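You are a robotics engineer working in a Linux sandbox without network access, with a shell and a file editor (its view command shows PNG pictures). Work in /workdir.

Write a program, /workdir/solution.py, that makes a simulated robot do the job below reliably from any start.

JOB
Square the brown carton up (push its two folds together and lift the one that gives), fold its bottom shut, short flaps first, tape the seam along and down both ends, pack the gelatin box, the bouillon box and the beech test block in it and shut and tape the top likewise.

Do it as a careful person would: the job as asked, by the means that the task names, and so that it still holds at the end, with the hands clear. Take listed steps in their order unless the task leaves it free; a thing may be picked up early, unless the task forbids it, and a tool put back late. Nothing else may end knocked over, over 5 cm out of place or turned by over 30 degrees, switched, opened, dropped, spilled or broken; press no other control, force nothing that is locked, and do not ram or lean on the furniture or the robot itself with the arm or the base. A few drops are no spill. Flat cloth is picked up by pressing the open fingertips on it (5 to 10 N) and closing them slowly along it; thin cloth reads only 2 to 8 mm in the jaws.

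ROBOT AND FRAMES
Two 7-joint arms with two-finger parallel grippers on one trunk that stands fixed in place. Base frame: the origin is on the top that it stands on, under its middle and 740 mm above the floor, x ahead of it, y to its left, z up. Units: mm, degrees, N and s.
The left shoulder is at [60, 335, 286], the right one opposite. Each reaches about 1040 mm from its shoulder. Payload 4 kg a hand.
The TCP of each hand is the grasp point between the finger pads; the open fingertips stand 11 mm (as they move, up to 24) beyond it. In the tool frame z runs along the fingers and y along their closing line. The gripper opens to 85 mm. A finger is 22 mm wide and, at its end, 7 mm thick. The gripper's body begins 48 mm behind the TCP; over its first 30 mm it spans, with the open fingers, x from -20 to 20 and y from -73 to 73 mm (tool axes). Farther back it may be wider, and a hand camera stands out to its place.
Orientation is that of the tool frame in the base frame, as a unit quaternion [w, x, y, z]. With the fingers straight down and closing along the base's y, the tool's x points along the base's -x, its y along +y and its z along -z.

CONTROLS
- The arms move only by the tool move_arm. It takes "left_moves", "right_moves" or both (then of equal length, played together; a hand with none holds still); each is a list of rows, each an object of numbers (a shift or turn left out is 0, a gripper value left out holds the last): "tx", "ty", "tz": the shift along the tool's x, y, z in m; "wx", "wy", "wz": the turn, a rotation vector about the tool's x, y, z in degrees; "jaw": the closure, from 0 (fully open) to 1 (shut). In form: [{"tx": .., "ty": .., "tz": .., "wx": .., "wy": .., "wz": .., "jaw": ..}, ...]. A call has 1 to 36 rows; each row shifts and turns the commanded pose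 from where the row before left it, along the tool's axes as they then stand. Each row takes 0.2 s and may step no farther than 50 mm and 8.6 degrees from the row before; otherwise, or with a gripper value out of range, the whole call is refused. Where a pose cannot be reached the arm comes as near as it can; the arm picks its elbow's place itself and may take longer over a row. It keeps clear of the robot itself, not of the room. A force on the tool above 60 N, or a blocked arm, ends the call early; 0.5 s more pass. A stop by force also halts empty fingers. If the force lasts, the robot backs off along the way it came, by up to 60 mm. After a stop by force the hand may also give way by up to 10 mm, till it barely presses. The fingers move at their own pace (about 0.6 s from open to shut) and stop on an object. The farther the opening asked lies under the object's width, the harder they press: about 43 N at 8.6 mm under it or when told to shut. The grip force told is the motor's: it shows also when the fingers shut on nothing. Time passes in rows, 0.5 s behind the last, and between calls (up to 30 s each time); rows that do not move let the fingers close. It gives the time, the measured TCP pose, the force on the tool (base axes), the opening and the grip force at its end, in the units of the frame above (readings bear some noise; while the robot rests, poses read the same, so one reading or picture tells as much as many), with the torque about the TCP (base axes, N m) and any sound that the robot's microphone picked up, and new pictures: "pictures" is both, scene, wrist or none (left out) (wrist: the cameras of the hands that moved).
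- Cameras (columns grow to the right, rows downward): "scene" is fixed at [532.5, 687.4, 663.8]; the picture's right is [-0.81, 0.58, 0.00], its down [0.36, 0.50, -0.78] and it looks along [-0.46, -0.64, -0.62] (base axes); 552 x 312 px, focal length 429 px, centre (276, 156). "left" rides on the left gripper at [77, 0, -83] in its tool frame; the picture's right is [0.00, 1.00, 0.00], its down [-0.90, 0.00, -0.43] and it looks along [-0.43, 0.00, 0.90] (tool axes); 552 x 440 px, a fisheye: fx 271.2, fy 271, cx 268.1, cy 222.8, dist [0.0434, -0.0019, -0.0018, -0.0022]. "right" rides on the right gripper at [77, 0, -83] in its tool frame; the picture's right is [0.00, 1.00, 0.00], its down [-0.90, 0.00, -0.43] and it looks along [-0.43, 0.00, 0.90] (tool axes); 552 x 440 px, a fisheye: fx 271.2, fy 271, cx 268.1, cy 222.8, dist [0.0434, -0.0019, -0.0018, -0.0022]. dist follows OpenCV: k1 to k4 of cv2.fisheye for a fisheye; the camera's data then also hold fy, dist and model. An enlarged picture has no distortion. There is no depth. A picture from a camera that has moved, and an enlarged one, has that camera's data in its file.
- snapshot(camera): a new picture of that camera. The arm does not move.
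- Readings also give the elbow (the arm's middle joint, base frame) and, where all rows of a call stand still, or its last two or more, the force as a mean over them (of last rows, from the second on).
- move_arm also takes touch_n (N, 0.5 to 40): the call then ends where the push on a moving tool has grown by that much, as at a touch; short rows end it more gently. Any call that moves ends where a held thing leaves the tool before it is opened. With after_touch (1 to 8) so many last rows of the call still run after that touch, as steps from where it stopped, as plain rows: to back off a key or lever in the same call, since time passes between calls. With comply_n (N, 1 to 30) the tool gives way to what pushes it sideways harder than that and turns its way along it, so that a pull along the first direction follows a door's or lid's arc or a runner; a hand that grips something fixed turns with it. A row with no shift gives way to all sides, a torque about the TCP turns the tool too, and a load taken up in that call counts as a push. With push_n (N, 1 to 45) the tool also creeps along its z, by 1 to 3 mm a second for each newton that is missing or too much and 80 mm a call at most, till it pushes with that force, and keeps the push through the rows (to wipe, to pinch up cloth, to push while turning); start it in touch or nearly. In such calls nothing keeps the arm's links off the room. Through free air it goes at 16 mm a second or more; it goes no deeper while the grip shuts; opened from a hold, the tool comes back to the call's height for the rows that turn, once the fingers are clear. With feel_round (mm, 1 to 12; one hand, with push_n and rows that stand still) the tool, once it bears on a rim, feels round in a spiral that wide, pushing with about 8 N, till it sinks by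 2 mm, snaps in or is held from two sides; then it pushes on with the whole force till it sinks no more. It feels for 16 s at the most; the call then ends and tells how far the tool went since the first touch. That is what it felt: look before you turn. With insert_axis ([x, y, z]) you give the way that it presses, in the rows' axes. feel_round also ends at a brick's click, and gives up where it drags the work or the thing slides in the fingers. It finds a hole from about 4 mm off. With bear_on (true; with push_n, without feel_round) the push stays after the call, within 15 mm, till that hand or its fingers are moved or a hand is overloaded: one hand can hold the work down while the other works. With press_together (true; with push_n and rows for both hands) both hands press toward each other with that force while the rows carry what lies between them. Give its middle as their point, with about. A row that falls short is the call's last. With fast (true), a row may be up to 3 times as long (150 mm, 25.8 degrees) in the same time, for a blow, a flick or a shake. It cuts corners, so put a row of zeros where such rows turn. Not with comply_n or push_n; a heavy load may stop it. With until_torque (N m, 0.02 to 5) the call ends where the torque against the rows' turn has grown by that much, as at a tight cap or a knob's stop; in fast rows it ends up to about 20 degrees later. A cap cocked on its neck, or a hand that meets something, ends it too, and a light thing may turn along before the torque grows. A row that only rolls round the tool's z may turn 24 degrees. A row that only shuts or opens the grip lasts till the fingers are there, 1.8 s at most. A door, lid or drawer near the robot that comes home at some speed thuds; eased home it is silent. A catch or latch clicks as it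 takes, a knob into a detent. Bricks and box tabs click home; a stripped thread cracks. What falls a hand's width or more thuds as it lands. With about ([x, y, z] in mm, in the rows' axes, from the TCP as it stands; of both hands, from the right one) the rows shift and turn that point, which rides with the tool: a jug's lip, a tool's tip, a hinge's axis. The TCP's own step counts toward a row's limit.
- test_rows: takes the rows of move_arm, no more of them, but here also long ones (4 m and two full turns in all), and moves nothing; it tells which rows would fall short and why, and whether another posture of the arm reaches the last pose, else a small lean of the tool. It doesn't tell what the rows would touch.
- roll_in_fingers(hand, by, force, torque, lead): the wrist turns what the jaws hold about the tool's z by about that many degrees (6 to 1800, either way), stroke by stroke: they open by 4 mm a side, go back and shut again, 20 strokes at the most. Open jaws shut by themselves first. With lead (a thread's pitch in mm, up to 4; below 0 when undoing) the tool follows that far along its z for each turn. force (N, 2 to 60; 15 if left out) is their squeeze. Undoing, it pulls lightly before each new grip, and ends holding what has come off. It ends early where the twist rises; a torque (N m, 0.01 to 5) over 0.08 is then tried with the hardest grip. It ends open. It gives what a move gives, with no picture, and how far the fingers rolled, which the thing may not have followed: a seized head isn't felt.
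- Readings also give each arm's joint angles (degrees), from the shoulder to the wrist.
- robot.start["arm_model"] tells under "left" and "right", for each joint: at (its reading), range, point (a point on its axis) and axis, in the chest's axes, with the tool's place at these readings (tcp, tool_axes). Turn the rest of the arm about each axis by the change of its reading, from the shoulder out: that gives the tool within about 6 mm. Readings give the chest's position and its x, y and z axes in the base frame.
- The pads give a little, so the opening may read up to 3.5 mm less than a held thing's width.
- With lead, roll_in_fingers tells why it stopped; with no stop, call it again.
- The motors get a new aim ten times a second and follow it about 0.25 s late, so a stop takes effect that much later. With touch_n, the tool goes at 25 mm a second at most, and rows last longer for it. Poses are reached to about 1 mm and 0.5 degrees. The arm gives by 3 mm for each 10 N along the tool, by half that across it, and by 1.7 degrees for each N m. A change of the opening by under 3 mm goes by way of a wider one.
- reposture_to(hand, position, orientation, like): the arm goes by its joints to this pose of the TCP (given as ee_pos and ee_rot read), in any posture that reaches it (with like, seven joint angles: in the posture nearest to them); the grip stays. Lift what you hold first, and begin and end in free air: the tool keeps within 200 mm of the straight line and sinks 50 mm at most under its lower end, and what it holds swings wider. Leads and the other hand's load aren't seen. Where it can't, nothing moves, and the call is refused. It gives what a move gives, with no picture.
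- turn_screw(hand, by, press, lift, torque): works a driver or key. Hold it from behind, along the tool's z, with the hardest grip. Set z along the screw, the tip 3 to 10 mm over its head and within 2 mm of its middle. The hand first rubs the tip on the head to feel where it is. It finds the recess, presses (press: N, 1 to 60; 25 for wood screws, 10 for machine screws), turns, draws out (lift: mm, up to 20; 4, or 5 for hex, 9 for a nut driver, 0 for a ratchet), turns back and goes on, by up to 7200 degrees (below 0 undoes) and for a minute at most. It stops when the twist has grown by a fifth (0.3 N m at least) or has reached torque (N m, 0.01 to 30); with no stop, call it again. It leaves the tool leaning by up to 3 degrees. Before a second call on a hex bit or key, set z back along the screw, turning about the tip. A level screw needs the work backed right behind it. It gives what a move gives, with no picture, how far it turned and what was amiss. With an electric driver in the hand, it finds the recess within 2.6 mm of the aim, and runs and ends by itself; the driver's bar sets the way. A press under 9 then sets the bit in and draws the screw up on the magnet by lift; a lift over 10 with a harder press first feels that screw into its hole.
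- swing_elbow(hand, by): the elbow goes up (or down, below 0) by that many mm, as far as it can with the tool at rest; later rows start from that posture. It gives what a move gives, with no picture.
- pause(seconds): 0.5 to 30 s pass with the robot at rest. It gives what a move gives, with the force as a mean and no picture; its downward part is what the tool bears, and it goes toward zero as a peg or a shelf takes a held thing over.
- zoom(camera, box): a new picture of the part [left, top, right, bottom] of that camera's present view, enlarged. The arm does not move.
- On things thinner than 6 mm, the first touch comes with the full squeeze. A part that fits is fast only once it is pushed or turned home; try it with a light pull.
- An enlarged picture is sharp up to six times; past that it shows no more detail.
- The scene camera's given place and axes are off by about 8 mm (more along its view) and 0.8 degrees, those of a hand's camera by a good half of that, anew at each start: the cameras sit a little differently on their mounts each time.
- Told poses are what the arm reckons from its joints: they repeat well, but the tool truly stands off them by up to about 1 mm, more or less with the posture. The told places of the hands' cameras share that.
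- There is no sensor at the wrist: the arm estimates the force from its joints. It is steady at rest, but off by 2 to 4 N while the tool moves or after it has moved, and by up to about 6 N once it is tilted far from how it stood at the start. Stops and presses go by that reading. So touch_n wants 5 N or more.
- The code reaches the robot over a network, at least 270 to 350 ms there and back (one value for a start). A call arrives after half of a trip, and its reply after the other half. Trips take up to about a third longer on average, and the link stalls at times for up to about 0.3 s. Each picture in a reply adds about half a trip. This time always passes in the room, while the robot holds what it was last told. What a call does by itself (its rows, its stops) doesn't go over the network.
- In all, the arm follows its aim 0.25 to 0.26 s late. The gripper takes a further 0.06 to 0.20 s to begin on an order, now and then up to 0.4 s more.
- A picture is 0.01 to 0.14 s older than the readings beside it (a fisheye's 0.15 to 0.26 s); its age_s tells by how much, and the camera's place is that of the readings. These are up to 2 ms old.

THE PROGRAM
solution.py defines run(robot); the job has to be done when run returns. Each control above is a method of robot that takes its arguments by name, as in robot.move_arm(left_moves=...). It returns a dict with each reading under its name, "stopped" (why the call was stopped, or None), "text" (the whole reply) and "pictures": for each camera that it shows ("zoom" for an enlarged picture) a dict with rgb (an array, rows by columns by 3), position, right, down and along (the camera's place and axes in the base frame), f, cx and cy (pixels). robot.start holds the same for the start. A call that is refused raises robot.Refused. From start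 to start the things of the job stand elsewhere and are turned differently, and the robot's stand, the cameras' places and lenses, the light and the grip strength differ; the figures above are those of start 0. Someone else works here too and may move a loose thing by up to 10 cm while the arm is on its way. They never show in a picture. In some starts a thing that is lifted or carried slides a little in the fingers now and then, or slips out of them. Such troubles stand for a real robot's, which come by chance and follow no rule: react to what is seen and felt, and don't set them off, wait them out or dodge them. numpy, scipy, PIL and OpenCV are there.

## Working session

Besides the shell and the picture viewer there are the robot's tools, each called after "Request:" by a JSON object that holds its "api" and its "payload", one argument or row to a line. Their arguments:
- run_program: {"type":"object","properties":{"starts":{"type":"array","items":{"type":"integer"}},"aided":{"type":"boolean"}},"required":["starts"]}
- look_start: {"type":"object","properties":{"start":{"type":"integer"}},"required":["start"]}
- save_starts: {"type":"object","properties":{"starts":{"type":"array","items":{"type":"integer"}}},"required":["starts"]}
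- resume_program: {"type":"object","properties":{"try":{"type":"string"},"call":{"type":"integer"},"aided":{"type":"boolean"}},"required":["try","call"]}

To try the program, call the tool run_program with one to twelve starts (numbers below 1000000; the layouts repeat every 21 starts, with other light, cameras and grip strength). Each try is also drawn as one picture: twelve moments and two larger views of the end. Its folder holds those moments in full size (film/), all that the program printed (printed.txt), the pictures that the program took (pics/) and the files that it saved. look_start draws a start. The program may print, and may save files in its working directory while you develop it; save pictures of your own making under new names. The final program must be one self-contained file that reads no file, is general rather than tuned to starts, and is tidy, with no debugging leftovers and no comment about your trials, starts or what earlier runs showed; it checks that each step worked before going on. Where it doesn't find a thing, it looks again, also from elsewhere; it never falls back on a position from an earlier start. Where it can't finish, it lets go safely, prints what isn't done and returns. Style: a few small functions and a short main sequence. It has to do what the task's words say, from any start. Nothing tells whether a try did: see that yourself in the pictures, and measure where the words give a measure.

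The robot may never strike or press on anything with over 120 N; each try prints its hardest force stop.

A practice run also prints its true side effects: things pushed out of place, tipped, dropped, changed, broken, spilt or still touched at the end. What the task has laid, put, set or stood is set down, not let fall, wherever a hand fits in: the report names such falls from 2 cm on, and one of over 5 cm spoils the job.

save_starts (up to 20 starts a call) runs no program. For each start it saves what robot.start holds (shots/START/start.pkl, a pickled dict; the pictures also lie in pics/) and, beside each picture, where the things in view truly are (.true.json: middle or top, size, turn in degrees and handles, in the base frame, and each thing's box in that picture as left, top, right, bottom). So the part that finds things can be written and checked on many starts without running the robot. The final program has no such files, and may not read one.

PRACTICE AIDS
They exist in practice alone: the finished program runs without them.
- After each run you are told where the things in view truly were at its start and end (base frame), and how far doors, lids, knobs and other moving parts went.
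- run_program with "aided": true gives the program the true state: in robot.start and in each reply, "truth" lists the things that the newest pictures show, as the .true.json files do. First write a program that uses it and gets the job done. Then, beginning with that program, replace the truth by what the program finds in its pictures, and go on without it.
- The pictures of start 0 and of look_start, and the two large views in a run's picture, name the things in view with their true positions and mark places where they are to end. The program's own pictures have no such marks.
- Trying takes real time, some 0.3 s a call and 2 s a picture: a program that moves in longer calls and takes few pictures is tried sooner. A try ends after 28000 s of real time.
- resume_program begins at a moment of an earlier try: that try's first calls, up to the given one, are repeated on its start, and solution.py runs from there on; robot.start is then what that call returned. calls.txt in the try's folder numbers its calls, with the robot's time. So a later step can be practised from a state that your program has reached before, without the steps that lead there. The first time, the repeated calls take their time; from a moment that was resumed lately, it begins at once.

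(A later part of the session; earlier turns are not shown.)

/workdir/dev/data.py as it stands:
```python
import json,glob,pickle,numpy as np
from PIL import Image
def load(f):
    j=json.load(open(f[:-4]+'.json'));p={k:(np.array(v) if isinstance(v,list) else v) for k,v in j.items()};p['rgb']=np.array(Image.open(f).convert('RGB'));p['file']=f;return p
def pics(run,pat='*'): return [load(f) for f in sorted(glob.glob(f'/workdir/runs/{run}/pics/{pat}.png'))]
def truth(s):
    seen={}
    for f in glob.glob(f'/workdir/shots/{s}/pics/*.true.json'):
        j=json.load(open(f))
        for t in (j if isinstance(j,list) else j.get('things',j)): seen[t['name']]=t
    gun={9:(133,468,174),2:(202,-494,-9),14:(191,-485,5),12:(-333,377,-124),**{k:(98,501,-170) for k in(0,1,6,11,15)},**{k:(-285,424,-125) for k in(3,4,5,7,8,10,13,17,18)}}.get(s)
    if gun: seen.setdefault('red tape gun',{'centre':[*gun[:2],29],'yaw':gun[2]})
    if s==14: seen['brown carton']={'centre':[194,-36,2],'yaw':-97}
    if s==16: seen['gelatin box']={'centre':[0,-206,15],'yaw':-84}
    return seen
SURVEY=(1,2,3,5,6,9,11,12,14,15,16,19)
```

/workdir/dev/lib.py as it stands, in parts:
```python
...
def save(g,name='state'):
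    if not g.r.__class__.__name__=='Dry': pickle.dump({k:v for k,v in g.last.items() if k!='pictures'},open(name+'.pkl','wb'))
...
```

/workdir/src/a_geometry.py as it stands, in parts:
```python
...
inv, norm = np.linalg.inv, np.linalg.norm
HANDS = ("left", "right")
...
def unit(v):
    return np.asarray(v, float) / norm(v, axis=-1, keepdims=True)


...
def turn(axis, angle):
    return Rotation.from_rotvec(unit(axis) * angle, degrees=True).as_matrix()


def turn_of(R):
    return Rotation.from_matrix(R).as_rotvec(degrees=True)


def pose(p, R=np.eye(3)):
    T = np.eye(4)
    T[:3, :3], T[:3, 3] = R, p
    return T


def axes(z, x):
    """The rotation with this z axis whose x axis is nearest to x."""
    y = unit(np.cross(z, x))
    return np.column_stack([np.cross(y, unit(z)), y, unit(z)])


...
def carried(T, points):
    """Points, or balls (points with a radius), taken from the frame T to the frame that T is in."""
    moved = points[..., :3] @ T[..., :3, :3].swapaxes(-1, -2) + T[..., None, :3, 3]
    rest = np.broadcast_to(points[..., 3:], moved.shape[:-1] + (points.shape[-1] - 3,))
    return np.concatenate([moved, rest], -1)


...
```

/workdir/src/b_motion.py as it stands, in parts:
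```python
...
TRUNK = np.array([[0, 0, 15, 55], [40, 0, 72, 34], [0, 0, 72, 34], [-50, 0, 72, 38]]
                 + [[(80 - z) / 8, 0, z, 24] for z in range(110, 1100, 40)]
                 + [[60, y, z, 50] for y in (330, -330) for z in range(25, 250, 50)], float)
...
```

View /tmp/s.png

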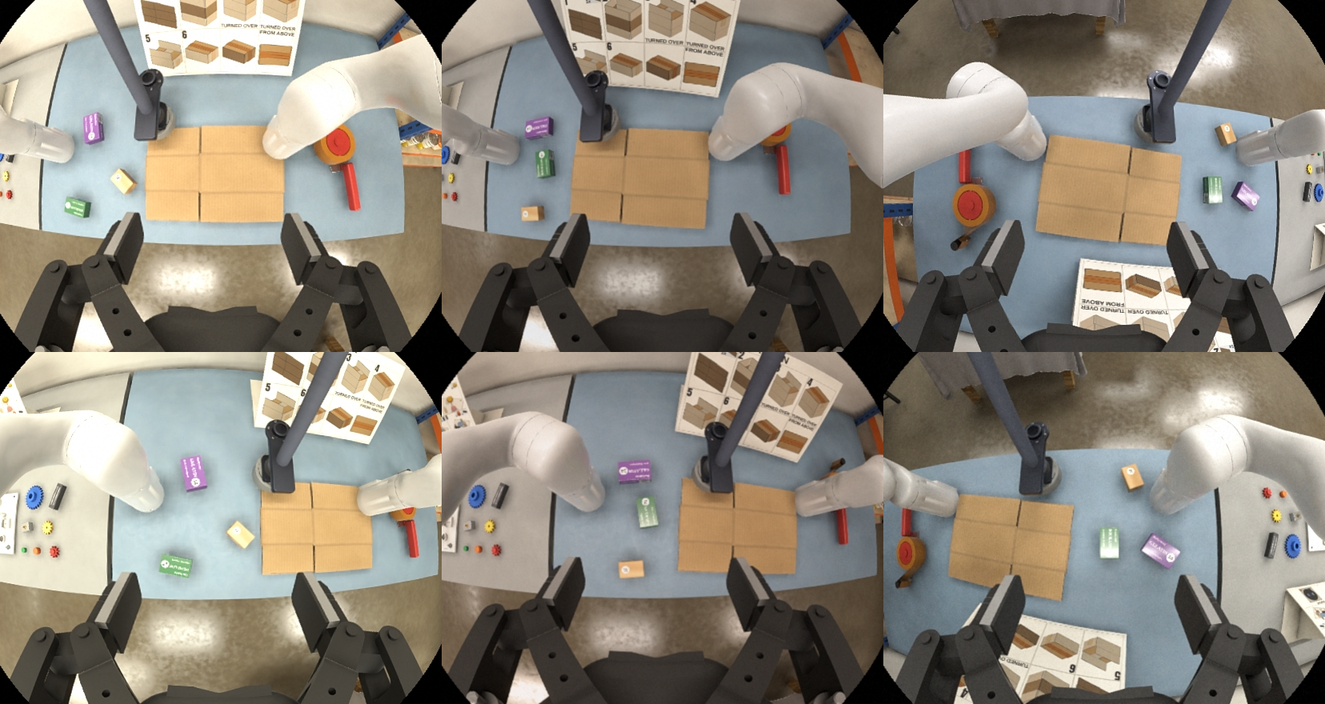

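```bash
cd /workdir && cat > src/c_vision.py <<'EOF'
# ---------------------------------------------------------------- pictures and things

FOCAL, WIDE, HIGH = 240, 760, 520                # the distortion-free picture
RAYS = unit(np.dstack([*np.meshgrid(np.arange(WIDE) - WIDE / 2, np.arange(HIGH) - HIGH / 2),
                       np.full((HIGH, WIDE), FOCAL)])).astype(np.float32)
CAMERA = pose([77, 0, -83], axes([-0.4305, 0, 0.9026], Y))
BENCH_TINT = np.array([-0.10, 0.07])             # log red/green and log blue/green
CORNERS = np.array(list(itertools.product((-1, 1), repeat=3)))
COLOURS = {                                      # above 0 where a pixel has the colour
    "bench": lambda r, b: np.min([(b - r - 0.03) / 0.06, (b + 0.06) / 0.04, (0.01 - r) / 0.04], 0),
    "brown": lambda r, b: np.min([(r - b - 0.40) / 0.08, (r - 0.05) / 0.05, (-b - 0.2) / 0.05], 0),
    "beech": lambda r, b: np.min([(r - b - 0.2) / 0.08, (r + 0.04) / 0.04, (0.9 - r + b) / 0.1], 0),
    "green": lambda r, b: np.min([(-r - b - 0.16) / 0.06, -r / 0.04, (-b - 0.03) / 0.04], 0),
    "purple": lambda r, b: np.min([(r + b - 0.1) / 0.06, r / 0.04, b / 0.04], 0),
    "red": lambda r, b: (r - b - 0.8) / 0.15,
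}


def view(eye, target, up):
    """The tool pose that has the hand's camera at eye, looking at target."""
    along = np.subtract(target, eye)
    return pose(eye, axes(along, np.cross(along, up))) @ inv(CAMERA)


class Picture:
    """A hand camera's picture, freed of the fisheye's distortion and of its colour cast."""

    def __init__(self, shot, robot_balls):
        self.told = self.pose = pose(shot["position"], axes(shot["along"], shot["right"]))
        angle = np.arccos(RAYS[..., 2])
        scale = np.polyval([*shot["dist"][::-1], 1], angle ** 2) / np.sinc(angle / np.pi)
        source = RAYS[..., :2] * scale[..., None] * (shot["f"], shot["fy"]) + (shot["cx"], shot["cy"])
        rgb = cv2.remap(cv2.GaussianBlur(shot["rgb"].astype(np.float32), (0, 0), 0.6),
                        source.astype(np.float32), None, cv2.INTER_LINEAR)
        self.light = rgb.max(2)
        self.tint = np.log((rgb[..., ::2] + 4) / (rgb[..., 1:2] + 4))
        self.clear = (self.light > 25) & (angle < 1.0)
        for *centre, radius in carried(inv(self.pose), robot_balls).astype(np.float32):
            if norm(centre) > radius:
                self.clear &= RAYS @ np.array(centre) < np.sqrt(norm(centre) ** 2 - radius ** 2)

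    def correct(self, mount, cast):
        self.pose, self.tint = self.told @ mount, self.tint - cast.astype(np.float32)

    def votes(self, colour):
        """1 where a pixel has the colour, -1 where it has not, 0 where the robot hides it."""
        return np.clip(COLOURS[colour](self.tint[..., 0], self.tint[..., 1]), -1, 1) * self.clear

    def pixels(self, points):
        local = (points - self.pose[:3, 3]) @ self.pose[:3, :3]
        return local[..., :2] * FOCAL / np.maximum(local[..., 2:], 10) + (WIDE / 2, HIGH / 2)

    def sample(self, image, points):
        return cv2.remap(image.astype(np.float32), self.pixels(points).astype(np.float32), None, cv2.INTER_LINEAR)

    def cover(self, votes, solids):
        """The votes of the pixels that these convex solids would cover."""
        pixels = self.pixels(solids)
        low = np.clip(pixels.min((0, 1)), 0, (WIDE - 1, HIGH - 1)).astype(int)
        high = np.clip(pixels.max((0, 1)) + 2, 1, (WIDE, HIGH)).astype(int)
        mask = np.zeros((high - low)[::-1], np.uint8)
        for outline in ((pixels - low) * 16).astype(np.int32):
            cv2.fillConvexPoly(mask, cv2.convexHull(outline), 1, shift=4)
        return votes[low[1]:high[1], low[0]:high[0]][mask.view(bool)]


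def climb(score, x, steps, halvings):
    """Pattern search for the highest score. Returns that score and its place."""
    x, best = np.array(x, float), score(np.array(x, float))
    single = np.diag(steps).astype(float)
    pairs = [a + sign * b for a, b in itertools.combinations(single, 2) for sign in (1, -1)]
    moves = np.vstack([single, *pairs])
    for scale in 0.5 ** np.arange(halvings + 1):
        before = None
        while best != before:
            before = best
            for move in np.vstack([moves, -moves]) * scale:
                while (value := score(x + move)) > best:
                    best, x = value, x + move
    return best, x


def slab(centre, size):
    return np.add(centre, CORNERS * size / 2)


def mount_error(pictures):
    """How a camera sits off its told place, from where its pictures show the open fingertips."""
    behind = [np.max([COLOURS[c](*p.tint.transpose(2, 0, 1)) for c in ("bench", "brown")], 0) for p in pictures]
    behind = [np.minimum(np.maximum(b, (p.light - 170) / 20), (p.light - 75) / 20) for b, p in zip(behind, pictures)]
    votes, picture = -np.clip(np.max(behind, 0), -1, 1), pictures[0]
    pads = carried(inv(CAMERA), np.array([slab([0, y, -8], [22, 7, 38]) for y in (46, -46)]))

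    def error(x):
        return pose(x[:3], turn(Z, x[3]))

    def score(x):
        return picture.cover(votes, carried(picture.told @ inv(error(x)), pads)).sum() - 2 * x @ x

    return error(climb(score, [0] * 4, [2, 2, 2, 0.5], 4)[1]), votes


EOF
cat > /tmp/v1.py <<'EOF'
import sys,time
sys.path.insert(0,'/workdir/dev')
from data import *
for f in('a_geometry','b_motion','c_vision'): exec(open(f'/workdir/src/{f}.py').read())
np.set_printoptions(precision=1,suppress=True,linewidth=170)
tiles=[]
for s in SURVEY[:4]:
    for h in HANDS:
        t=time.time();ps=[Picture(p,TRUNK) for p in pics(f'035_start{s}','*'+h)];t1=time.time()
        M,v=mount_error(ps);print(s,h,M[:3,3],turn_of(M[:3,:3]),round(t1-t,2),round(time.time()-t1,2))
        im=cv2.resize(np.dstack([ps[1].light,ps[1].light,(v+1)*100]).astype(np.uint8)[295:405,245:515],None,fx=3,fy=3,interpolation=cv2.INTER_NEAREST)
        pads = carried(inv(CAMERA), np.array([slab([0, y, -8], [22, 7, 38]) for y in (46, -46)]))
        for o in ps[0].pixels(carried(ps[0].told@inv(M),pads)): cv2.polylines(im,[cv2.convexHull(((o-[245,295]+0.5)*3).astype(np.int32))],True,(255,0,0))
        tiles.append(im)
Image.fromarray(np.vstack([np.hstack(tiles[i:i+2]) for i in (0,2)])).save('/tmp/s.png')
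EOF
python3 /tmp/v1.py
```

```text
1 left [-0.2 -5.  13.2] [ 0.   0.  -1.7] 0.13 0.04
1 right [ 7.2 -2.  43.4] [0.  0.  1.2] 0.12 0.07
2 left [ 6.1 -1.  45.5] [0.  0.  1.8] 0.12 0.05
2 right [ 1.2  1.  48.8] [ 0.   0.  -0.2] 0.12 0.06
3 left [ 2.8 -2.8 43.9] [0.  0.  1.1] 0.13 0.06
3 right [-2.1  6.  47.6] [0.  0.  2.3] 0.08 0.07
5 left [ 2.   3.  48.8] [0.  0.  0.8] 0.13 0.06
5 right [ 3.6  5.  51.5] [0.  0.  6.2] 0.08 0.07
```

View /tmp/s.png

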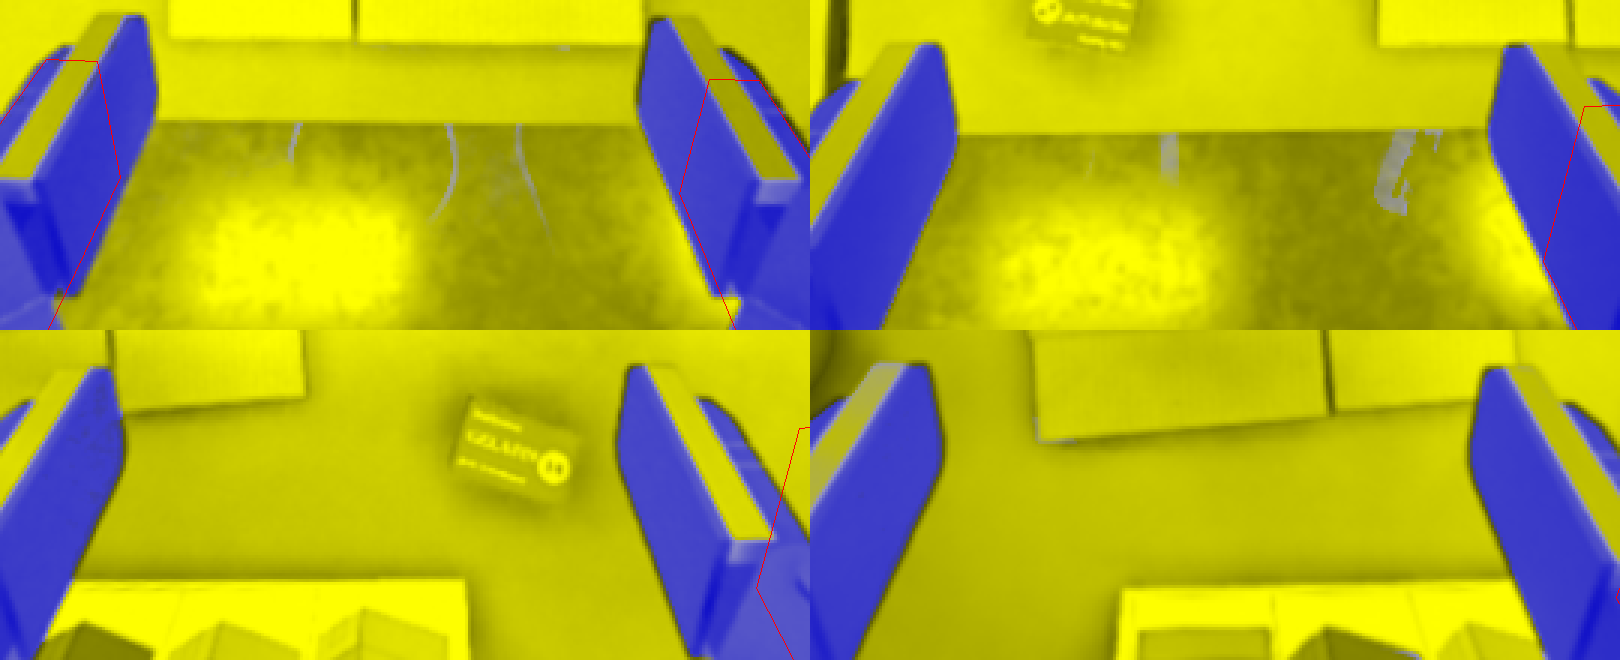

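```bash
cd /workdir; ls; ls src dev; wc -l src/* dev/*.py; cat src/a_geometry.py src/b_motion.py
```

```text
dev
pics
runs
shots
solution.py
src
start0
dev:
__pycache__
data.py
dry.py
hand.png
lib.py
plan.py
sheet.py
steps.py
topview.py

src:
a_geometry.py
b_motion.py
c_vision.py
  118 src/a_geometry.py
  249 src/b_motion.py
  102 src/c_vision.py
   16 dev/data.py
   40 dev/dry.py
  185 dev/lib.py
   97 dev/plan.py
   18 dev/sheet.py
    8 dev/steps.py
   20 dev/topview.py
  853 total
"""Squares up a flat carton, tapes its bottom, packs three things in it and tapes its top.

Lengths are in mm, angles in degrees, forces in N. A pose is a 4 x 4 matrix in the base frame.
"""
import itertools
import re

import cv2
import numpy as np
from scipy.optimize import least_squares
from scipy.spatial.transform import Rotation

X, Y, Z = np.eye(3)
inv, norm = np.linalg.inv, np.linalg.norm
HANDS = ("left", "right")
OTHER = {"left": "right", "right": "left"}
SIDE = {"left": 1, "right": -1}


class Failed(Exception):
    """A step did not work."""


class Dropped(Failed):
    """What a hand held has left it."""


# ---------------------------------------------------------------- geometry

def sin(angle):
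    return np.sin(np.radians(angle))


def cos(angle):
    return np.cos(np.radians(angle))


def unit(v):
    return np.asarray(v, float) / norm(v, axis=-1, keepdims=True)


def heading(angle):
    return X * cos(angle) + Y * sin(angle)


def bearing(v):
    return np.degrees(np.arctan2(v[1], v[0]))


def turn(axis, angle):
    return Rotation.from_rotvec(unit(axis) * angle, degrees=True).as_matrix()


def turn_of(R):
    return Rotation.from_matrix(R).as_rotvec(degrees=True)


def pose(p, R=np.eye(3)):
    T = np.eye(4)
    T[:3, :3], T[:3, 3] = R, p
    return T


def axes(z, x):
    """The rotation with this z axis whose x axis is nearest to x."""
    y = unit(np.cross(z, x))
    return np.column_stack([np.cross(y, unit(z)), y, unit(z)])


def leaning(out, lean):
    """A hand that points down and has its wrist and its camera leant toward out."""
    return axes(-Z * cos(lean) - out * sin(lean), out)


def shifted(T, by):
    return pose(by) @ T


def carried(T, points):
    """Points, or balls (points with a radius), taken from the frame T to the frame that T is in."""
    moved = points[..., :3] @ T[..., :3, :3].swapaxes(-1, -2) + T[..., None, :3, 3]
    rest = np.broadcast_to(points[..., 3:], moved.shape[:-1] + (points.shape[-1] - 3,))
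    return np.concatenate([moved, rest], -1)


def apart(A, B):
    """Distance and angle between two poses."""
    return norm(A[:3, 3] - B[:3, 3]), norm(turn_of(A[:3, :3].T @ B[:3, :3]))


def between(A, B, share):
    R = Rotation.from_rotvec(turn_of(A[:3, :3].T @ B[:3, :3]) * share, degrees=True).as_matrix()
    return pose(A[:3, 3] + (B[:3, 3] - A[:3, 3]) * share, A[:3, :3] @ R)


def subdivided(paths, step, angle):
    """Equally long paths, cut alike into pieces no longer than step and angle."""
    out = [[path[0]] for path in paths]
    for i in range(1, len(paths[0])):
        longest = np.max([apart(path[i - 1], path[i]) for path in paths], 0) / (step, angle)
        n = max(1, int(np.ceil(longest.max() - 1e-6)))
        for path, fine in zip(paths, out):
            fine += [between(path[i - 1], path[i], (k + 1) / n) for k in range(n)]
    return out


def ball_gap(A, B):
    """The least gap between two sets of balls."""
    A, B = A[..., :, None, :], B[..., None, :, :]
    return (norm(A[..., :3] - B[..., :3], axis=-1) - A[..., 3] - B[..., 3]).min((-1, -2))


def box_gap(balls, T, half):
    """The least gap between a set of balls and a box."""
    d = np.abs((balls[..., :3] - T[:3, 3]) @ T[:3, :3]) - half
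    return (norm(np.maximum(d, 0), axis=-1) + np.minimum(d.max(-1), 0) - balls[..., 3]).min(-1)


# ---------------------------------------------------------------- arms

TRUNK = np.array([[0, 0, 15, 55], [40, 0, 72, 34], [0, 0, 72, 34], [-50, 0, 72, 38]]
                 + [[(80 - z) / 8, 0, z, 24] for z in range(110, 1100, 40)]
                 + [[60, y, z, 50] for y in (330, -330) for z in range(25, 250, 50)], float)
FINGERTIPS = np.array([[x, y, 23.7] for x in (11, -11) for y in (5, -5)])


def hand_balls(opening):
    """Balls that cover a hand, in its tool frame."""
    y, s = opening / 2 + 6, opening / 85
    half = np.array([[0, y, 12 - 13 * s, 11], [0, y + 8, -18 - 13 * s, 17],
                     [0, 42 + 12 * s, -62 - 5 * s, 20], [57, 26, -152, 24]])
    body = [[0, 0, -72, 25], [0, 0, -120, 42], [-40, 0, -100, 22], [80, 0, -100, 20],
            [0, 0, -170, 40], [0, 0, -215, 40], [0, 0, -260, 48]]
    return np.vstack([half, half * [1, -1, 1, 1], body])


def touching(point, R, direction):
    """The tool pose at which the fingertips, coming along direction, just touch point."""
    corners = FINGERTIPS @ R.T
    reach = corners @ direction
    return pose(point - corners[reach > reach.max() - 0.01].mean(0), R)


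class Chain:
    """Kinematics of one arm, for many postures at once."""

    def __init__(self, model, chest):
        self.zero = np.array(model["at"])
        self.low, self.high = np.array(model["range"], float).T
        self.points, self.axes = np.array(model["point"]) + chest, unit(model["axis"])
        tool_axes = np.array(model["tool_axes"])
        self.tool = pose(model["tcp"] + chest, axes(tool_axes[2], tool_axes[0]))
        self.cross = np.array([np.cross(np.eye(3), axis) for axis in self.axes])

    def forward(self, q):
        """Tool poses, joint points and joint axes."""
        angle = (q - self.zero).T[..., None, None]
        cross, points = self.cross[:, None], self.points[:, None, :, None]
        M = np.tile(np.eye(4), (7, len(q), 1, 1))
        M[..., :3, :3] += sin(angle) * cross + (1 - cos(angle)) * (cross @ cross)
        M[..., :3, 3:] = points - M[..., :3, :3] @ points
        M = np.array(list(itertools.accumulate(M, np.matmul)))
        points = (M[..., :3, :3] @ points + M[..., :3, 3:])[..., 0]
        directions = (M[..., :3, :3] @ self.axes[:, None, :, None])[..., 0]
        return M[-1] @ self.tool, points.swapaxes(0, 1), directions.swapaxes(0, 1)

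    def solve(self, T, q, rounds):
        """The postures that q settle into for the pose T, and which of them reach it."""
        for _ in range(rounds):
            F, points, directions = self.forward(q)
            twist = np.radians(turn_of(T[:3, :3] @ F[:, :3, :3].swapaxes(1, 2)))
            error = np.hstack([T[:3, 3] - F[:, :3, 3], 200 * twist])
            size = norm(error, axis=1)
            if size.max() < 0.3:
                break
            J = np.concatenate([np.cross(directions, F[:, None, :3, 3] - points), 200 * directions], 2)
            error *= 120 / np.maximum(size, 120)[:, None]
            change = J @ np.linalg.solve(J.swapaxes(1, 2) @ J + 100 * np.eye(6), error[..., None])
            q = np.clip(q + np.degrees(change[..., 0]), self.low, self.high)
        return q, size < 1

    def follow(self, path, q):
        """The runs of postures (run, step, joint) that follow the whole path from near q."""
        runs = np.zeros((len(q), 0, 7))
        for i, T in enumerate(subdivided([path], 40, 10)[0]):
            q, good = self.solve(T, q, 6 if i else 40)
            q, runs = q[good], np.concatenate([runs, q[:, None]], 1)[good]
            if not len(q):
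                break
        return runs

    def balls(self, q, hand):
        """Balls that cover the upper arm (7), the forearm (5) and the hand."""
        T, points, _ = self.forward(q)
        centres = np.concatenate([np.linspace(points[:, 1], points[:, 3], 7, axis=1),
                                  np.linspace(points[:, 3], points[:, 5], 6, axis=1)[:, 1:]], 1)
        radii = np.tile([62, 55, 50, 48, 48, 55, 62, 55, 45, 42, 42, 52], (len(q), 1))
        return np.concatenate([np.dstack([centres, radii]), carried(T, hand)], 1)


def route(start, goal, free, low, high):
    """A short chain of postures with free straight ways between them, by two random trees."""
    def grow(tree, target):
        branch = min(tree, key=lambda b: norm(b[-1] - target))
        for q in np.linspace(branch[-1], target, int(np.abs(target - branch[-1]).max() / 20) + 2)[1:]:
            if not free(branch[-1], q):
                break
            branch = branch + [q]
            tree.append(branch)
        return branch

    if free(start, goal):
        return [start, goal]
    chance, trees = np.random.RandomState(0), ([[start]], [[goal]])
    for k in range(1500):
        target = start + (goal - start) * chance.rand() + chance.randn(7) * (20 + k / 5)
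        one = grow(trees[k % 2], np.clip(target, low, high))
        two = grow(trees[1 - k % 2], one[-1])
        if np.allclose(one[-1], two[-1]):
            rest, way = (two + one[::-1] if k % 2 else one + two[::-1])[1:], [start]
            while rest:
                i = next(i for i in range(len(rest))[::-1] if i == 0 or free(way[-1], rest[i]))
                way, rest = way + [rest[i]], rest[i + 1:]
            return way
    raise Failed("an arm finds no free way")


class Arms:
    """Moves the two arms and keeps them clear of the robot, the room and the things."""

    def __init__(self, robot):
        self.robot, self.reply = robot, robot.start
        chest = np.array(robot.start["chest position"])
        self.chain = {h: Chain(robot.start["arm_model"][h], chest) for h in HANDS}
        self.aim = {h: self.at(h) for h in HANDS}
        self.held, self.heard = {}, ""
        self.furniture, self.things = [], []

    def at(self, h):
        w, *xyz = self.reply[h + "_ee_rot"]
        return pose(self.reply[h + "_ee_pos"], Rotation.from_quat([*xyz, w]).as_matrix())

    def joints(self, h):
        return np.clip(self.reply[h + "_joint angles"], self.chain[h].low, self.chain[h].high)

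    def opening(self, h):
        return self.reply[h + "_grip_width"]

    def give(self, h):
        """How far the hand is pushed off its aim."""
        return self.at(h)[:3, 3] - self.aim[h][:3, 3]

    def move(self, paths, step=40, angle=8, opening=None, **options):
        """Takes the hands along their paths together. Returns False if a touch ended the move."""
        hands = list(paths)
        rest = subdivided([[self.aim[h], *np.reshape(paths[h], (-1, 4, 4))] for h in hands], step, angle)
        while len(rest[0]) > 1:
            rest = subdivided([[self.aim[h]] + path[1:] for h, path in zip(hands, rest)], 45, 8.3)
            rows = {h + "_moves": [self.row(A, B, opening) for A, B in zip(path, path[1:37])]
                    for h, path in zip(hands, rest)}
            self.reply = self.robot.move_arm(**rows, **options)
            self.heard += " ".join(re.findall("heard:(.*)", self.reply["text"]))
            why = self.reply["stopped"] or ("out of reach" if "out of reach" in self.reply["text"] else "")
            row = re.search(r"in row (\d+)", why)
            done = int(row[1]) - 1 if row else min(36, len(rest[0]) - 1) - bool(why)
            rest = [path[done:] for path in rest]
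            for h, path in zip(hands, rest):
                self.aim[h] = self.at(h) if why else path[0]
                if "as was asked" in why:
                    way, got = (T[:3, 3] - path[0][:3, 3] for T in (path[1], self.at(h)))
                    self.aim[h] = between(path[0], path[1], got @ way / (way @ way + 1e-9))
                self.check_hold(h)
            if "as was asked" in why:
                return False
            if why and "left the tool" not in why:
                raise Failed(f"a move ended early ({why})")
        return True

    @staticmethod
    def row(A, B, opening):
        D = inv(A) @ B
        row = dict(zip(("tx", "ty", "tz", "wx", "wy", "wz"), np.r_[D[:3, 3] / 1000, turn_of(D[:3, :3])].tolist()))
        return row if opening is None else {**row, "jaw": float(1 - opening / 85)}

    def shift(self, hands, by, **options):
        return self.move({h: shifted(self.aim[h], by) for h in hands}, **options)

    def set_opening(self, hands, opening):
        if any(abs(self.opening(h) - opening) > 2 for h in hands):
            self.shift(hands, 0 * Z, opening=opening)

    def check_hold(self, h):
        if h in self.held and self.opening(h) < 12:
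            raise Dropped(f"the {self.held.pop(h)[0].name} left the fingers")

    def body(self, h, opening=None):
        """Balls that cover a hand and what it holds."""
        balls = hand_balls(self.opening(h) if opening is None else opening)
        if h in self.held:
            thing, grip = self.held[h]
            balls = np.vstack([balls, carried(inv(grip), thing.balls())])
        return balls

    def obstacles(self, but=None):
        lifted = [thing for thing, _ in self.held.values()] + [but]
        return self.furniture + [t.box() for t in self.things if t not in lifted and t.pose is not None]

    def clearance(self, h, q, at_work=False):
        """The room round each posture. A hand at work may touch the table and the things."""
        other = OTHER[h]
        balls = self.chain[h].balls(q, self.body(h))
        robot = np.vstack([TRUNK, self.chain[other].balls(self.joints(other)[None], self.body(other))[0]])
        shy = balls[:, :12] if at_work else balls
        gaps = [(shy[..., 2] - shy[..., 3]).min(1), ball_gap(balls[:, 3:], robot),
                ball_gap(balls[:, 11:], balls[:, :4]), ball_gap(balls[:, 12:24], balls[:, 4:9])]
        gaps += [box_gap(balls[:, 1:], *box) for box in self.furniture]
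        return np.min(gaps + [box_gap(shy[:, 1:], *box) for box in self.obstacles()], 0)

    def posture(self, h, path):
        """The best posture from which the arm can follow the path, or None."""
        chain, now = self.chain[h], self.joints(h)
        chance = np.random.RandomState(0)
        seeds = np.vstack([now, now + chance.randn(20, 7) * 25, chance.uniform(chain.low, chain.high, (80, 7)) * 0.8])
        runs = chain.follow(path, seeds)
        if not len(runs):
            return None
        play = np.minimum(runs - chain.low, chain.high - runs).min(1)
        room = np.array([self.clearance(h, run[::-2], at_work=True).min() for run in runs])
        room = np.minimum(room, self.clearance(h, runs[:, 0], at_work=True))
        bend = np.abs(runs[:, :, [1, 5]]).min((1, 2))
        score = (8 * np.sqrt(np.minimum(play, 30)).sum(1) + 10 * np.sqrt(np.clip(room, 0, 80))
                 + 10 * np.minimum(room, 0) + np.minimum(bend, 20) - 0.12 * np.abs(runs[:, 0] - now).max(1))
        return runs[score.argmax(), 0] if room[score.argmax()] > -5 else None

    def reach(self, h, path):
        """Takes a hand through free air to the start of the path, ready to follow it."""
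        chain, start, goal = self.chain[h], self.joints(h), self.posture(h, path)
        if goal is None:
            raise Failed(f"the {h} arm cannot reach {path[0][:3, 3].round()}")
        ends = np.array([start, goal])
        end_room = self.clearance(h, ends)

        def free(a, b):
            q = np.linspace(a, b, int(np.abs(a - b).max() / 3) + 2)
            wanted = (end_room - 2 + 0.5 * np.abs(q[:, None] - ends).max(2)).min(1)
            return (self.clearance(h, q) > np.minimum(wanted, 25)).all()

        def hops(a, b):
            p = chain.forward(np.linspace(a, b, 9))[0][:, :3, 3]
            if p[:, 2].min() > p[[0, -1], 2].min() - 30 and norm(p - np.linspace(p[0], p[-1], 9), axis=1).max() < 150:
                return [b]
            return hops(a, (a + b) / 2) + hops((a + b) / 2, b)

        way = route(start, goal, free, chain.low + 3, chain.high - 3)
        stations = np.array([q for a, b in zip(way, way[1:]) for q in hops(a, b)])
        for q, T in zip(stations, [*chain.forward(stations)[0][:-1], path[0]]):
            self.hop(h, T, q)

    def hop(self, h, T, q):
        *xyz, w = Rotation.from_matrix(T[:3, :3]).as_quat().tolist()
        self.reply = self.robot.reposture_to(hand=h, position=T[:3, 3].tolist(), orientation=[w, *xyz], like=q.tolist())
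        self.aim[h] = self.at(h) if self.reply["stopped"] else T
        self.check_hold(h)
        if self.reply["stopped"]:
            raise Failed(f"a move ended early ({self.reply['stopped']})")
```

```bash
cd /workdir; cat src/c_vision.py; cat dev/data.py; cat dev/dry.py; cat dev/sheet.py
```

```text
# ---------------------------------------------------------------- pictures and things

FOCAL, WIDE, HIGH = 240, 760, 520                # the distortion-free picture
RAYS = unit(np.dstack([*np.meshgrid(np.arange(WIDE) - WIDE / 2, np.arange(HIGH) - HIGH / 2),
                       np.full((HIGH, WIDE), FOCAL)])).astype(np.float32)
CAMERA = pose([77, 0, -83], axes([-0.4305, 0, 0.9026], Y))
BENCH_TINT = np.array([-0.10, 0.07])             # log red/green and log blue/green
CORNERS = np.array(list(itertools.product((-1, 1), repeat=3)))
COLOURS = {                                      # above 0 where a pixel has the colour
    "bench": lambda r, b: np.min([(b - r - 0.03) / 0.06, (b + 0.06) / 0.04, (0.01 - r) / 0.04], 0),
    "brown": lambda r, b: np.min([(r - b - 0.40) / 0.08, (r - 0.05) / 0.05, (-b - 0.2) / 0.05], 0),
    "beech": lambda r, b: np.min([(r - b - 0.2) / 0.08, (r + 0.04) / 0.04, (0.9 - r + b) / 0.1], 0),
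    "green": lambda r, b: np.min([(-r - b - 0.16) / 0.06, -r / 0.04, (-b - 0.03) / 0.04], 0),
    "purple": lambda r, b: np.min([(r + b - 0.1) / 0.06, r / 0.04, b / 0.04], 0),
    "red": lambda r, b: (r - b - 0.8) / 0.15,
}


def view(eye, target, up):
    """The tool pose that has the hand's camera at eye, looking at target."""
    along = np.subtract(target, eye)
    return pose(eye, axes(along, np.cross(along, up))) @ inv(CAMERA)


class Picture:
    """A hand camera's picture, freed of the fisheye's distortion and of its colour cast."""

    def __init__(self, shot, robot_balls):
        self.told = self.pose = pose(shot["position"], axes(shot["along"], shot["right"]))
        angle = np.arccos(RAYS[..., 2])
        scale = np.polyval([*shot["dist"][::-1], 1], angle ** 2) / np.sinc(angle / np.pi)
        source = RAYS[..., :2] * scale[..., None] * (shot["f"], shot["fy"]) + (shot["cx"], shot["cy"])
        rgb = cv2.remap(cv2.GaussianBlur(shot["rgb"].astype(np.float32), (0, 0), 0.6),
                        source.astype(np.float32), None, cv2.INTER_LINEAR)
        self.light = rgb.max(2)
        self.tint = np.log((rgb[..., ::2] + 4) / (rgb[..., 1:2] + 4))
        self.clear = (self.light > 25) & (angle < 1.0)
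        for *centre, radius in carried(inv(self.pose), robot_balls).astype(np.float32):
            if norm(centre) > radius:
                self.clear &= RAYS @ np.array(centre) < np.sqrt(norm(centre) ** 2 - radius ** 2)

    def correct(self, mount, cast):
        self.pose, self.tint = self.told @ mount, self.tint - cast.astype(np.float32)

    def votes(self, colour):
        """1 where a pixel has the colour, -1 where it has not, 0 where the robot hides it."""
        return np.clip(COLOURS[colour](self.tint[..., 0], self.tint[..., 1]), -1, 1) * self.clear

    def pixels(self, points):
        local = (points - self.pose[:3, 3]) @ self.pose[:3, :3]
        return local[..., :2] * FOCAL / np.maximum(local[..., 2:], 10) + (WIDE / 2, HIGH / 2)

    def sample(self, image, points):
        return cv2.remap(image.astype(np.float32), self.pixels(points).astype(np.float32), None, cv2.INTER_LINEAR)

    def cover(self, votes, solids):
        """The votes of the pixels that these convex solids would cover."""
        pixels = self.pixels(solids)
        low = np.clip(pixels.min((0, 1)), 0, (WIDE - 1, HIGH - 1)).astype(int)
        high = np.clip(pixels.max((0, 1)) + 2, 1, (WIDE, HIGH)).astype(int)
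        mask = np.zeros((high - low)[::-1], np.uint8)
        for outline in ((pixels - low) * 16).astype(np.int32):
            cv2.fillConvexPoly(mask, cv2.convexHull(outline), 1, shift=4)
        return votes[low[1]:high[1], low[0]:high[0]][mask.view(bool)]


def climb(score, x, steps, halvings):
    """Pattern search for the highest score. Returns that score and its place."""
    x, best = np.array(x, float), score(np.array(x, float))
    single = np.diag(steps).astype(float)
    pairs = [a + sign * b for a, b in itertools.combinations(single, 2) for sign in (1, -1)]
    moves = np.vstack([single, *pairs])
    for scale in 0.5 ** np.arange(halvings + 1):
        before = None
        while best != before:
            before = best
            for move in np.vstack([moves, -moves]) * scale:
                while (value := score(x + move)) > best:
                    best, x = value, x + move
    return best, x


def slab(centre, size):
    return np.add(centre, CORNERS * size / 2)


def mount_error(pictures):
    """How a camera sits off its told place, from where its pictures show the open fingertips."""
    behind = [np.max([COLOURS[c](*p.tint.transpose(2, 0, 1)) for c in ("bench", "brown")], 0) for p in pictures]
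    behind = [np.minimum(np.maximum(b, (p.light - 170) / 20), (p.light - 75) / 20) for b, p in zip(behind, pictures)]
    votes, picture = -np.clip(np.max(behind, 0), -1, 1), pictures[0]
    pads = carried(inv(CAMERA), np.array([slab([0, y, -8], [22, 7, 38]) for y in (46, -46)]))

    def error(x):
        return pose(x[:3], turn(Z, x[3]))

    def score(x):
        return picture.cover(votes, carried(picture.told @ inv(error(x)), pads)).sum() - 2 * x @ x

    return error(climb(score, [0] * 4, [2, 2, 2, 0.5], 4)[1]), votes


import json,glob,pickle,numpy as np
from PIL import Image
def load(f):
    j=json.load(open(f[:-4]+'.json'));p={k:(np.array(v) if isinstance(v,list) else v) for k,v in j.items()};p['rgb']=np.array(Image.open(f).convert('RGB'));p['file']=f;return p
def pics(run,pat='*'): return [load(f) for f in sorted(glob.glob(f'/workdir/runs/{run}/pics/{pat}.png'))]
def truth(s):
    seen={}
    for f in glob.glob(f'/workdir/shots/{s}/pics/*.true.json'):
        j=json.load(open(f))
        for t in (j if isinstance(j,list) else j.get('things',j)): seen[t['name']]=t
    gun={9:(133,468,174),2:(202,-494,-9),14:(191,-485,5),12:(-333,377,-124),**{k:(98,501,-170) for k in(0,1,6,11,15)},**{k:(-285,424,-125) for k in(3,4,5,7,8,10,13,17,18)}}.get(s)
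    if gun: seen.setdefault('red tape gun',{'centre':[*gun[:2],29],'yaw':gun[2]})
    if s==14: seen['brown carton']={'centre':[194,-36,2],'yaw':-97}
    if s==16: seen['gelatin box']={'centre':[0,-206,15],'yaw':-84}
    return seen
SURVEY=(1,2,3,5,6,9,11,12,14,15,16,19)
"""Kinematic stand-in for the robot: python3 dev/dry.py START|state.pkl [file]"""
import sys,runpy,copy
sys.path.insert(0,'/workdir/dev')
from plan import *
def state(src):
    if ':' not in src: return pickle.load(open(f'/workdir/shots/{src}/start.pkl','rb'))
    import glob
    run,call=src.split(':');run=glob.glob(f'/workdir/runs/{run}*')[0]
    t=float(open(run+'/calls.txt').read().split('\n')[int(call)-1].split()[1])
    return [a for a in pickle.load(open(run+'/aims.pkl','rb')) if a[0]['clock']<=t+0.06][-1][0]
class Dry:
    class Refused(Exception): pass
    def __init__(s,src):
        s.start=state(src);s.s=dict(s.start);s.s['text']='';s.s['stopped']=None
        d=pickle.load(open('/workdir/shots/0/start.pkl','rb'));s.pics=d['pictures']
        s.kin={h:Kin(d['arm_model'][h],np.array(d['chest position'])) for h in HANDS};s.dry=True
    def set(s,h,q,T):
        s.s[h+'_joint angles']=list(q);s.s[h+'_ee_pos']=list(T[:3,3]);s.s[h+'_ee_rot']=quat(T[:3,:3])
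    def move_arm(s,**kw):
        s.s['text']=''
        for h in HANDS:
            rows=kw.get(h+'_moves')
            if not rows: continue
            T=pose(s.s[h+'_ee_pos'],unquat(s.s[h+'_ee_rot']));q=s.s[h+'_joint angles']
            for r in rows:
                T=T@pose([1000*r.get(k,0) for k in('tx','ty','tz')],Rot.from_rotvec(np.radians([r.get(k,0) for k in('wx','wy','wz')])).as_matrix())
                q,e=s.kin[h].ik(T,q)
                if e>2: s.s['text']=f'!!!! {h} SHORT {e:.0f}'
                if 'jaw' in r: s.s[h+'_grip_width']=round(85*(1-r['jaw']),1)
            s.set(h,q,T);n=len(rows)
        s.s['clock']+=0.2*n+0.8
        return dict(s.s)
    def reposture_to(s,hand,position,orientation,like=None):
        T=pose(position,unquat(orientation));q,e=s.kin[hand].ik(T,like or s.s[hand+'_joint angles']);s.set(hand,q,T);s.s['clock']+=4;return dict(s.s)
    def pause(s,seconds): s.s['clock']+=seconds;return dict(s.s)
    def test_rows(s,**kw): return {'text':'dry'}
    def snapshot(s,camera): return {'pictures':s.pics,'truth':[]}
    def zoom(s,camera,box): return {'pictures':{'zoom':s.pics['scene']},'truth':[]}
if __name__=='__main__':
    runpy.run_path(sys.argv[2] if len(sys.argv)>2 else '/workdir/solution.py')['run'](Dry(sys.argv[1]))
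import sys,glob,os
from PIL import Image,ImageDraw
run=sorted(glob.glob('/workdir/runs/'+sys.argv[1]+'*'))[-1]
pat=sys.argv[2] if len(sys.argv)>2 else '*'
cols=int(sys.argv[3]) if len(sys.argv)>3 else 3
sl=eval('slice(%s)'%sys.argv[4]) if len(sys.argv)>4 else slice(None)
sc=float(sys.argv[5]) if len(sys.argv)>5 else 1
fs=[f for f in sorted(glob.glob(run+'/pics/'+pat+'.png')) if not os.path.basename(f).startswith('000')][sl]
ims=[Image.open(f).convert('RGB') for f in fs]
ims=[i.resize((int(i.width*sc),int(i.height*sc)),Image.LANCZOS) for i in ims]
W=max(i.width for i in ims)
rows=[ims[i:i+cols] for i in range(0,len(ims),cols)]
M=Image.new('RGB',(W*min(cols,len(ims)),sum(max(i.height for i in r) for r in rows)));y=0;k=0
for r in rows:
    for j,i in enumerate(r):
        M.paste(i,(j*W,y));ImageDraw.Draw(M).text((j*W+3,y+2),os.path.basename(fs[k])[:-4],fill=(255,255,0));k+=1
    y+=max(i.height for i in r)
M.save('/tmp/s.png');print(run,len(fs),M.size)
```

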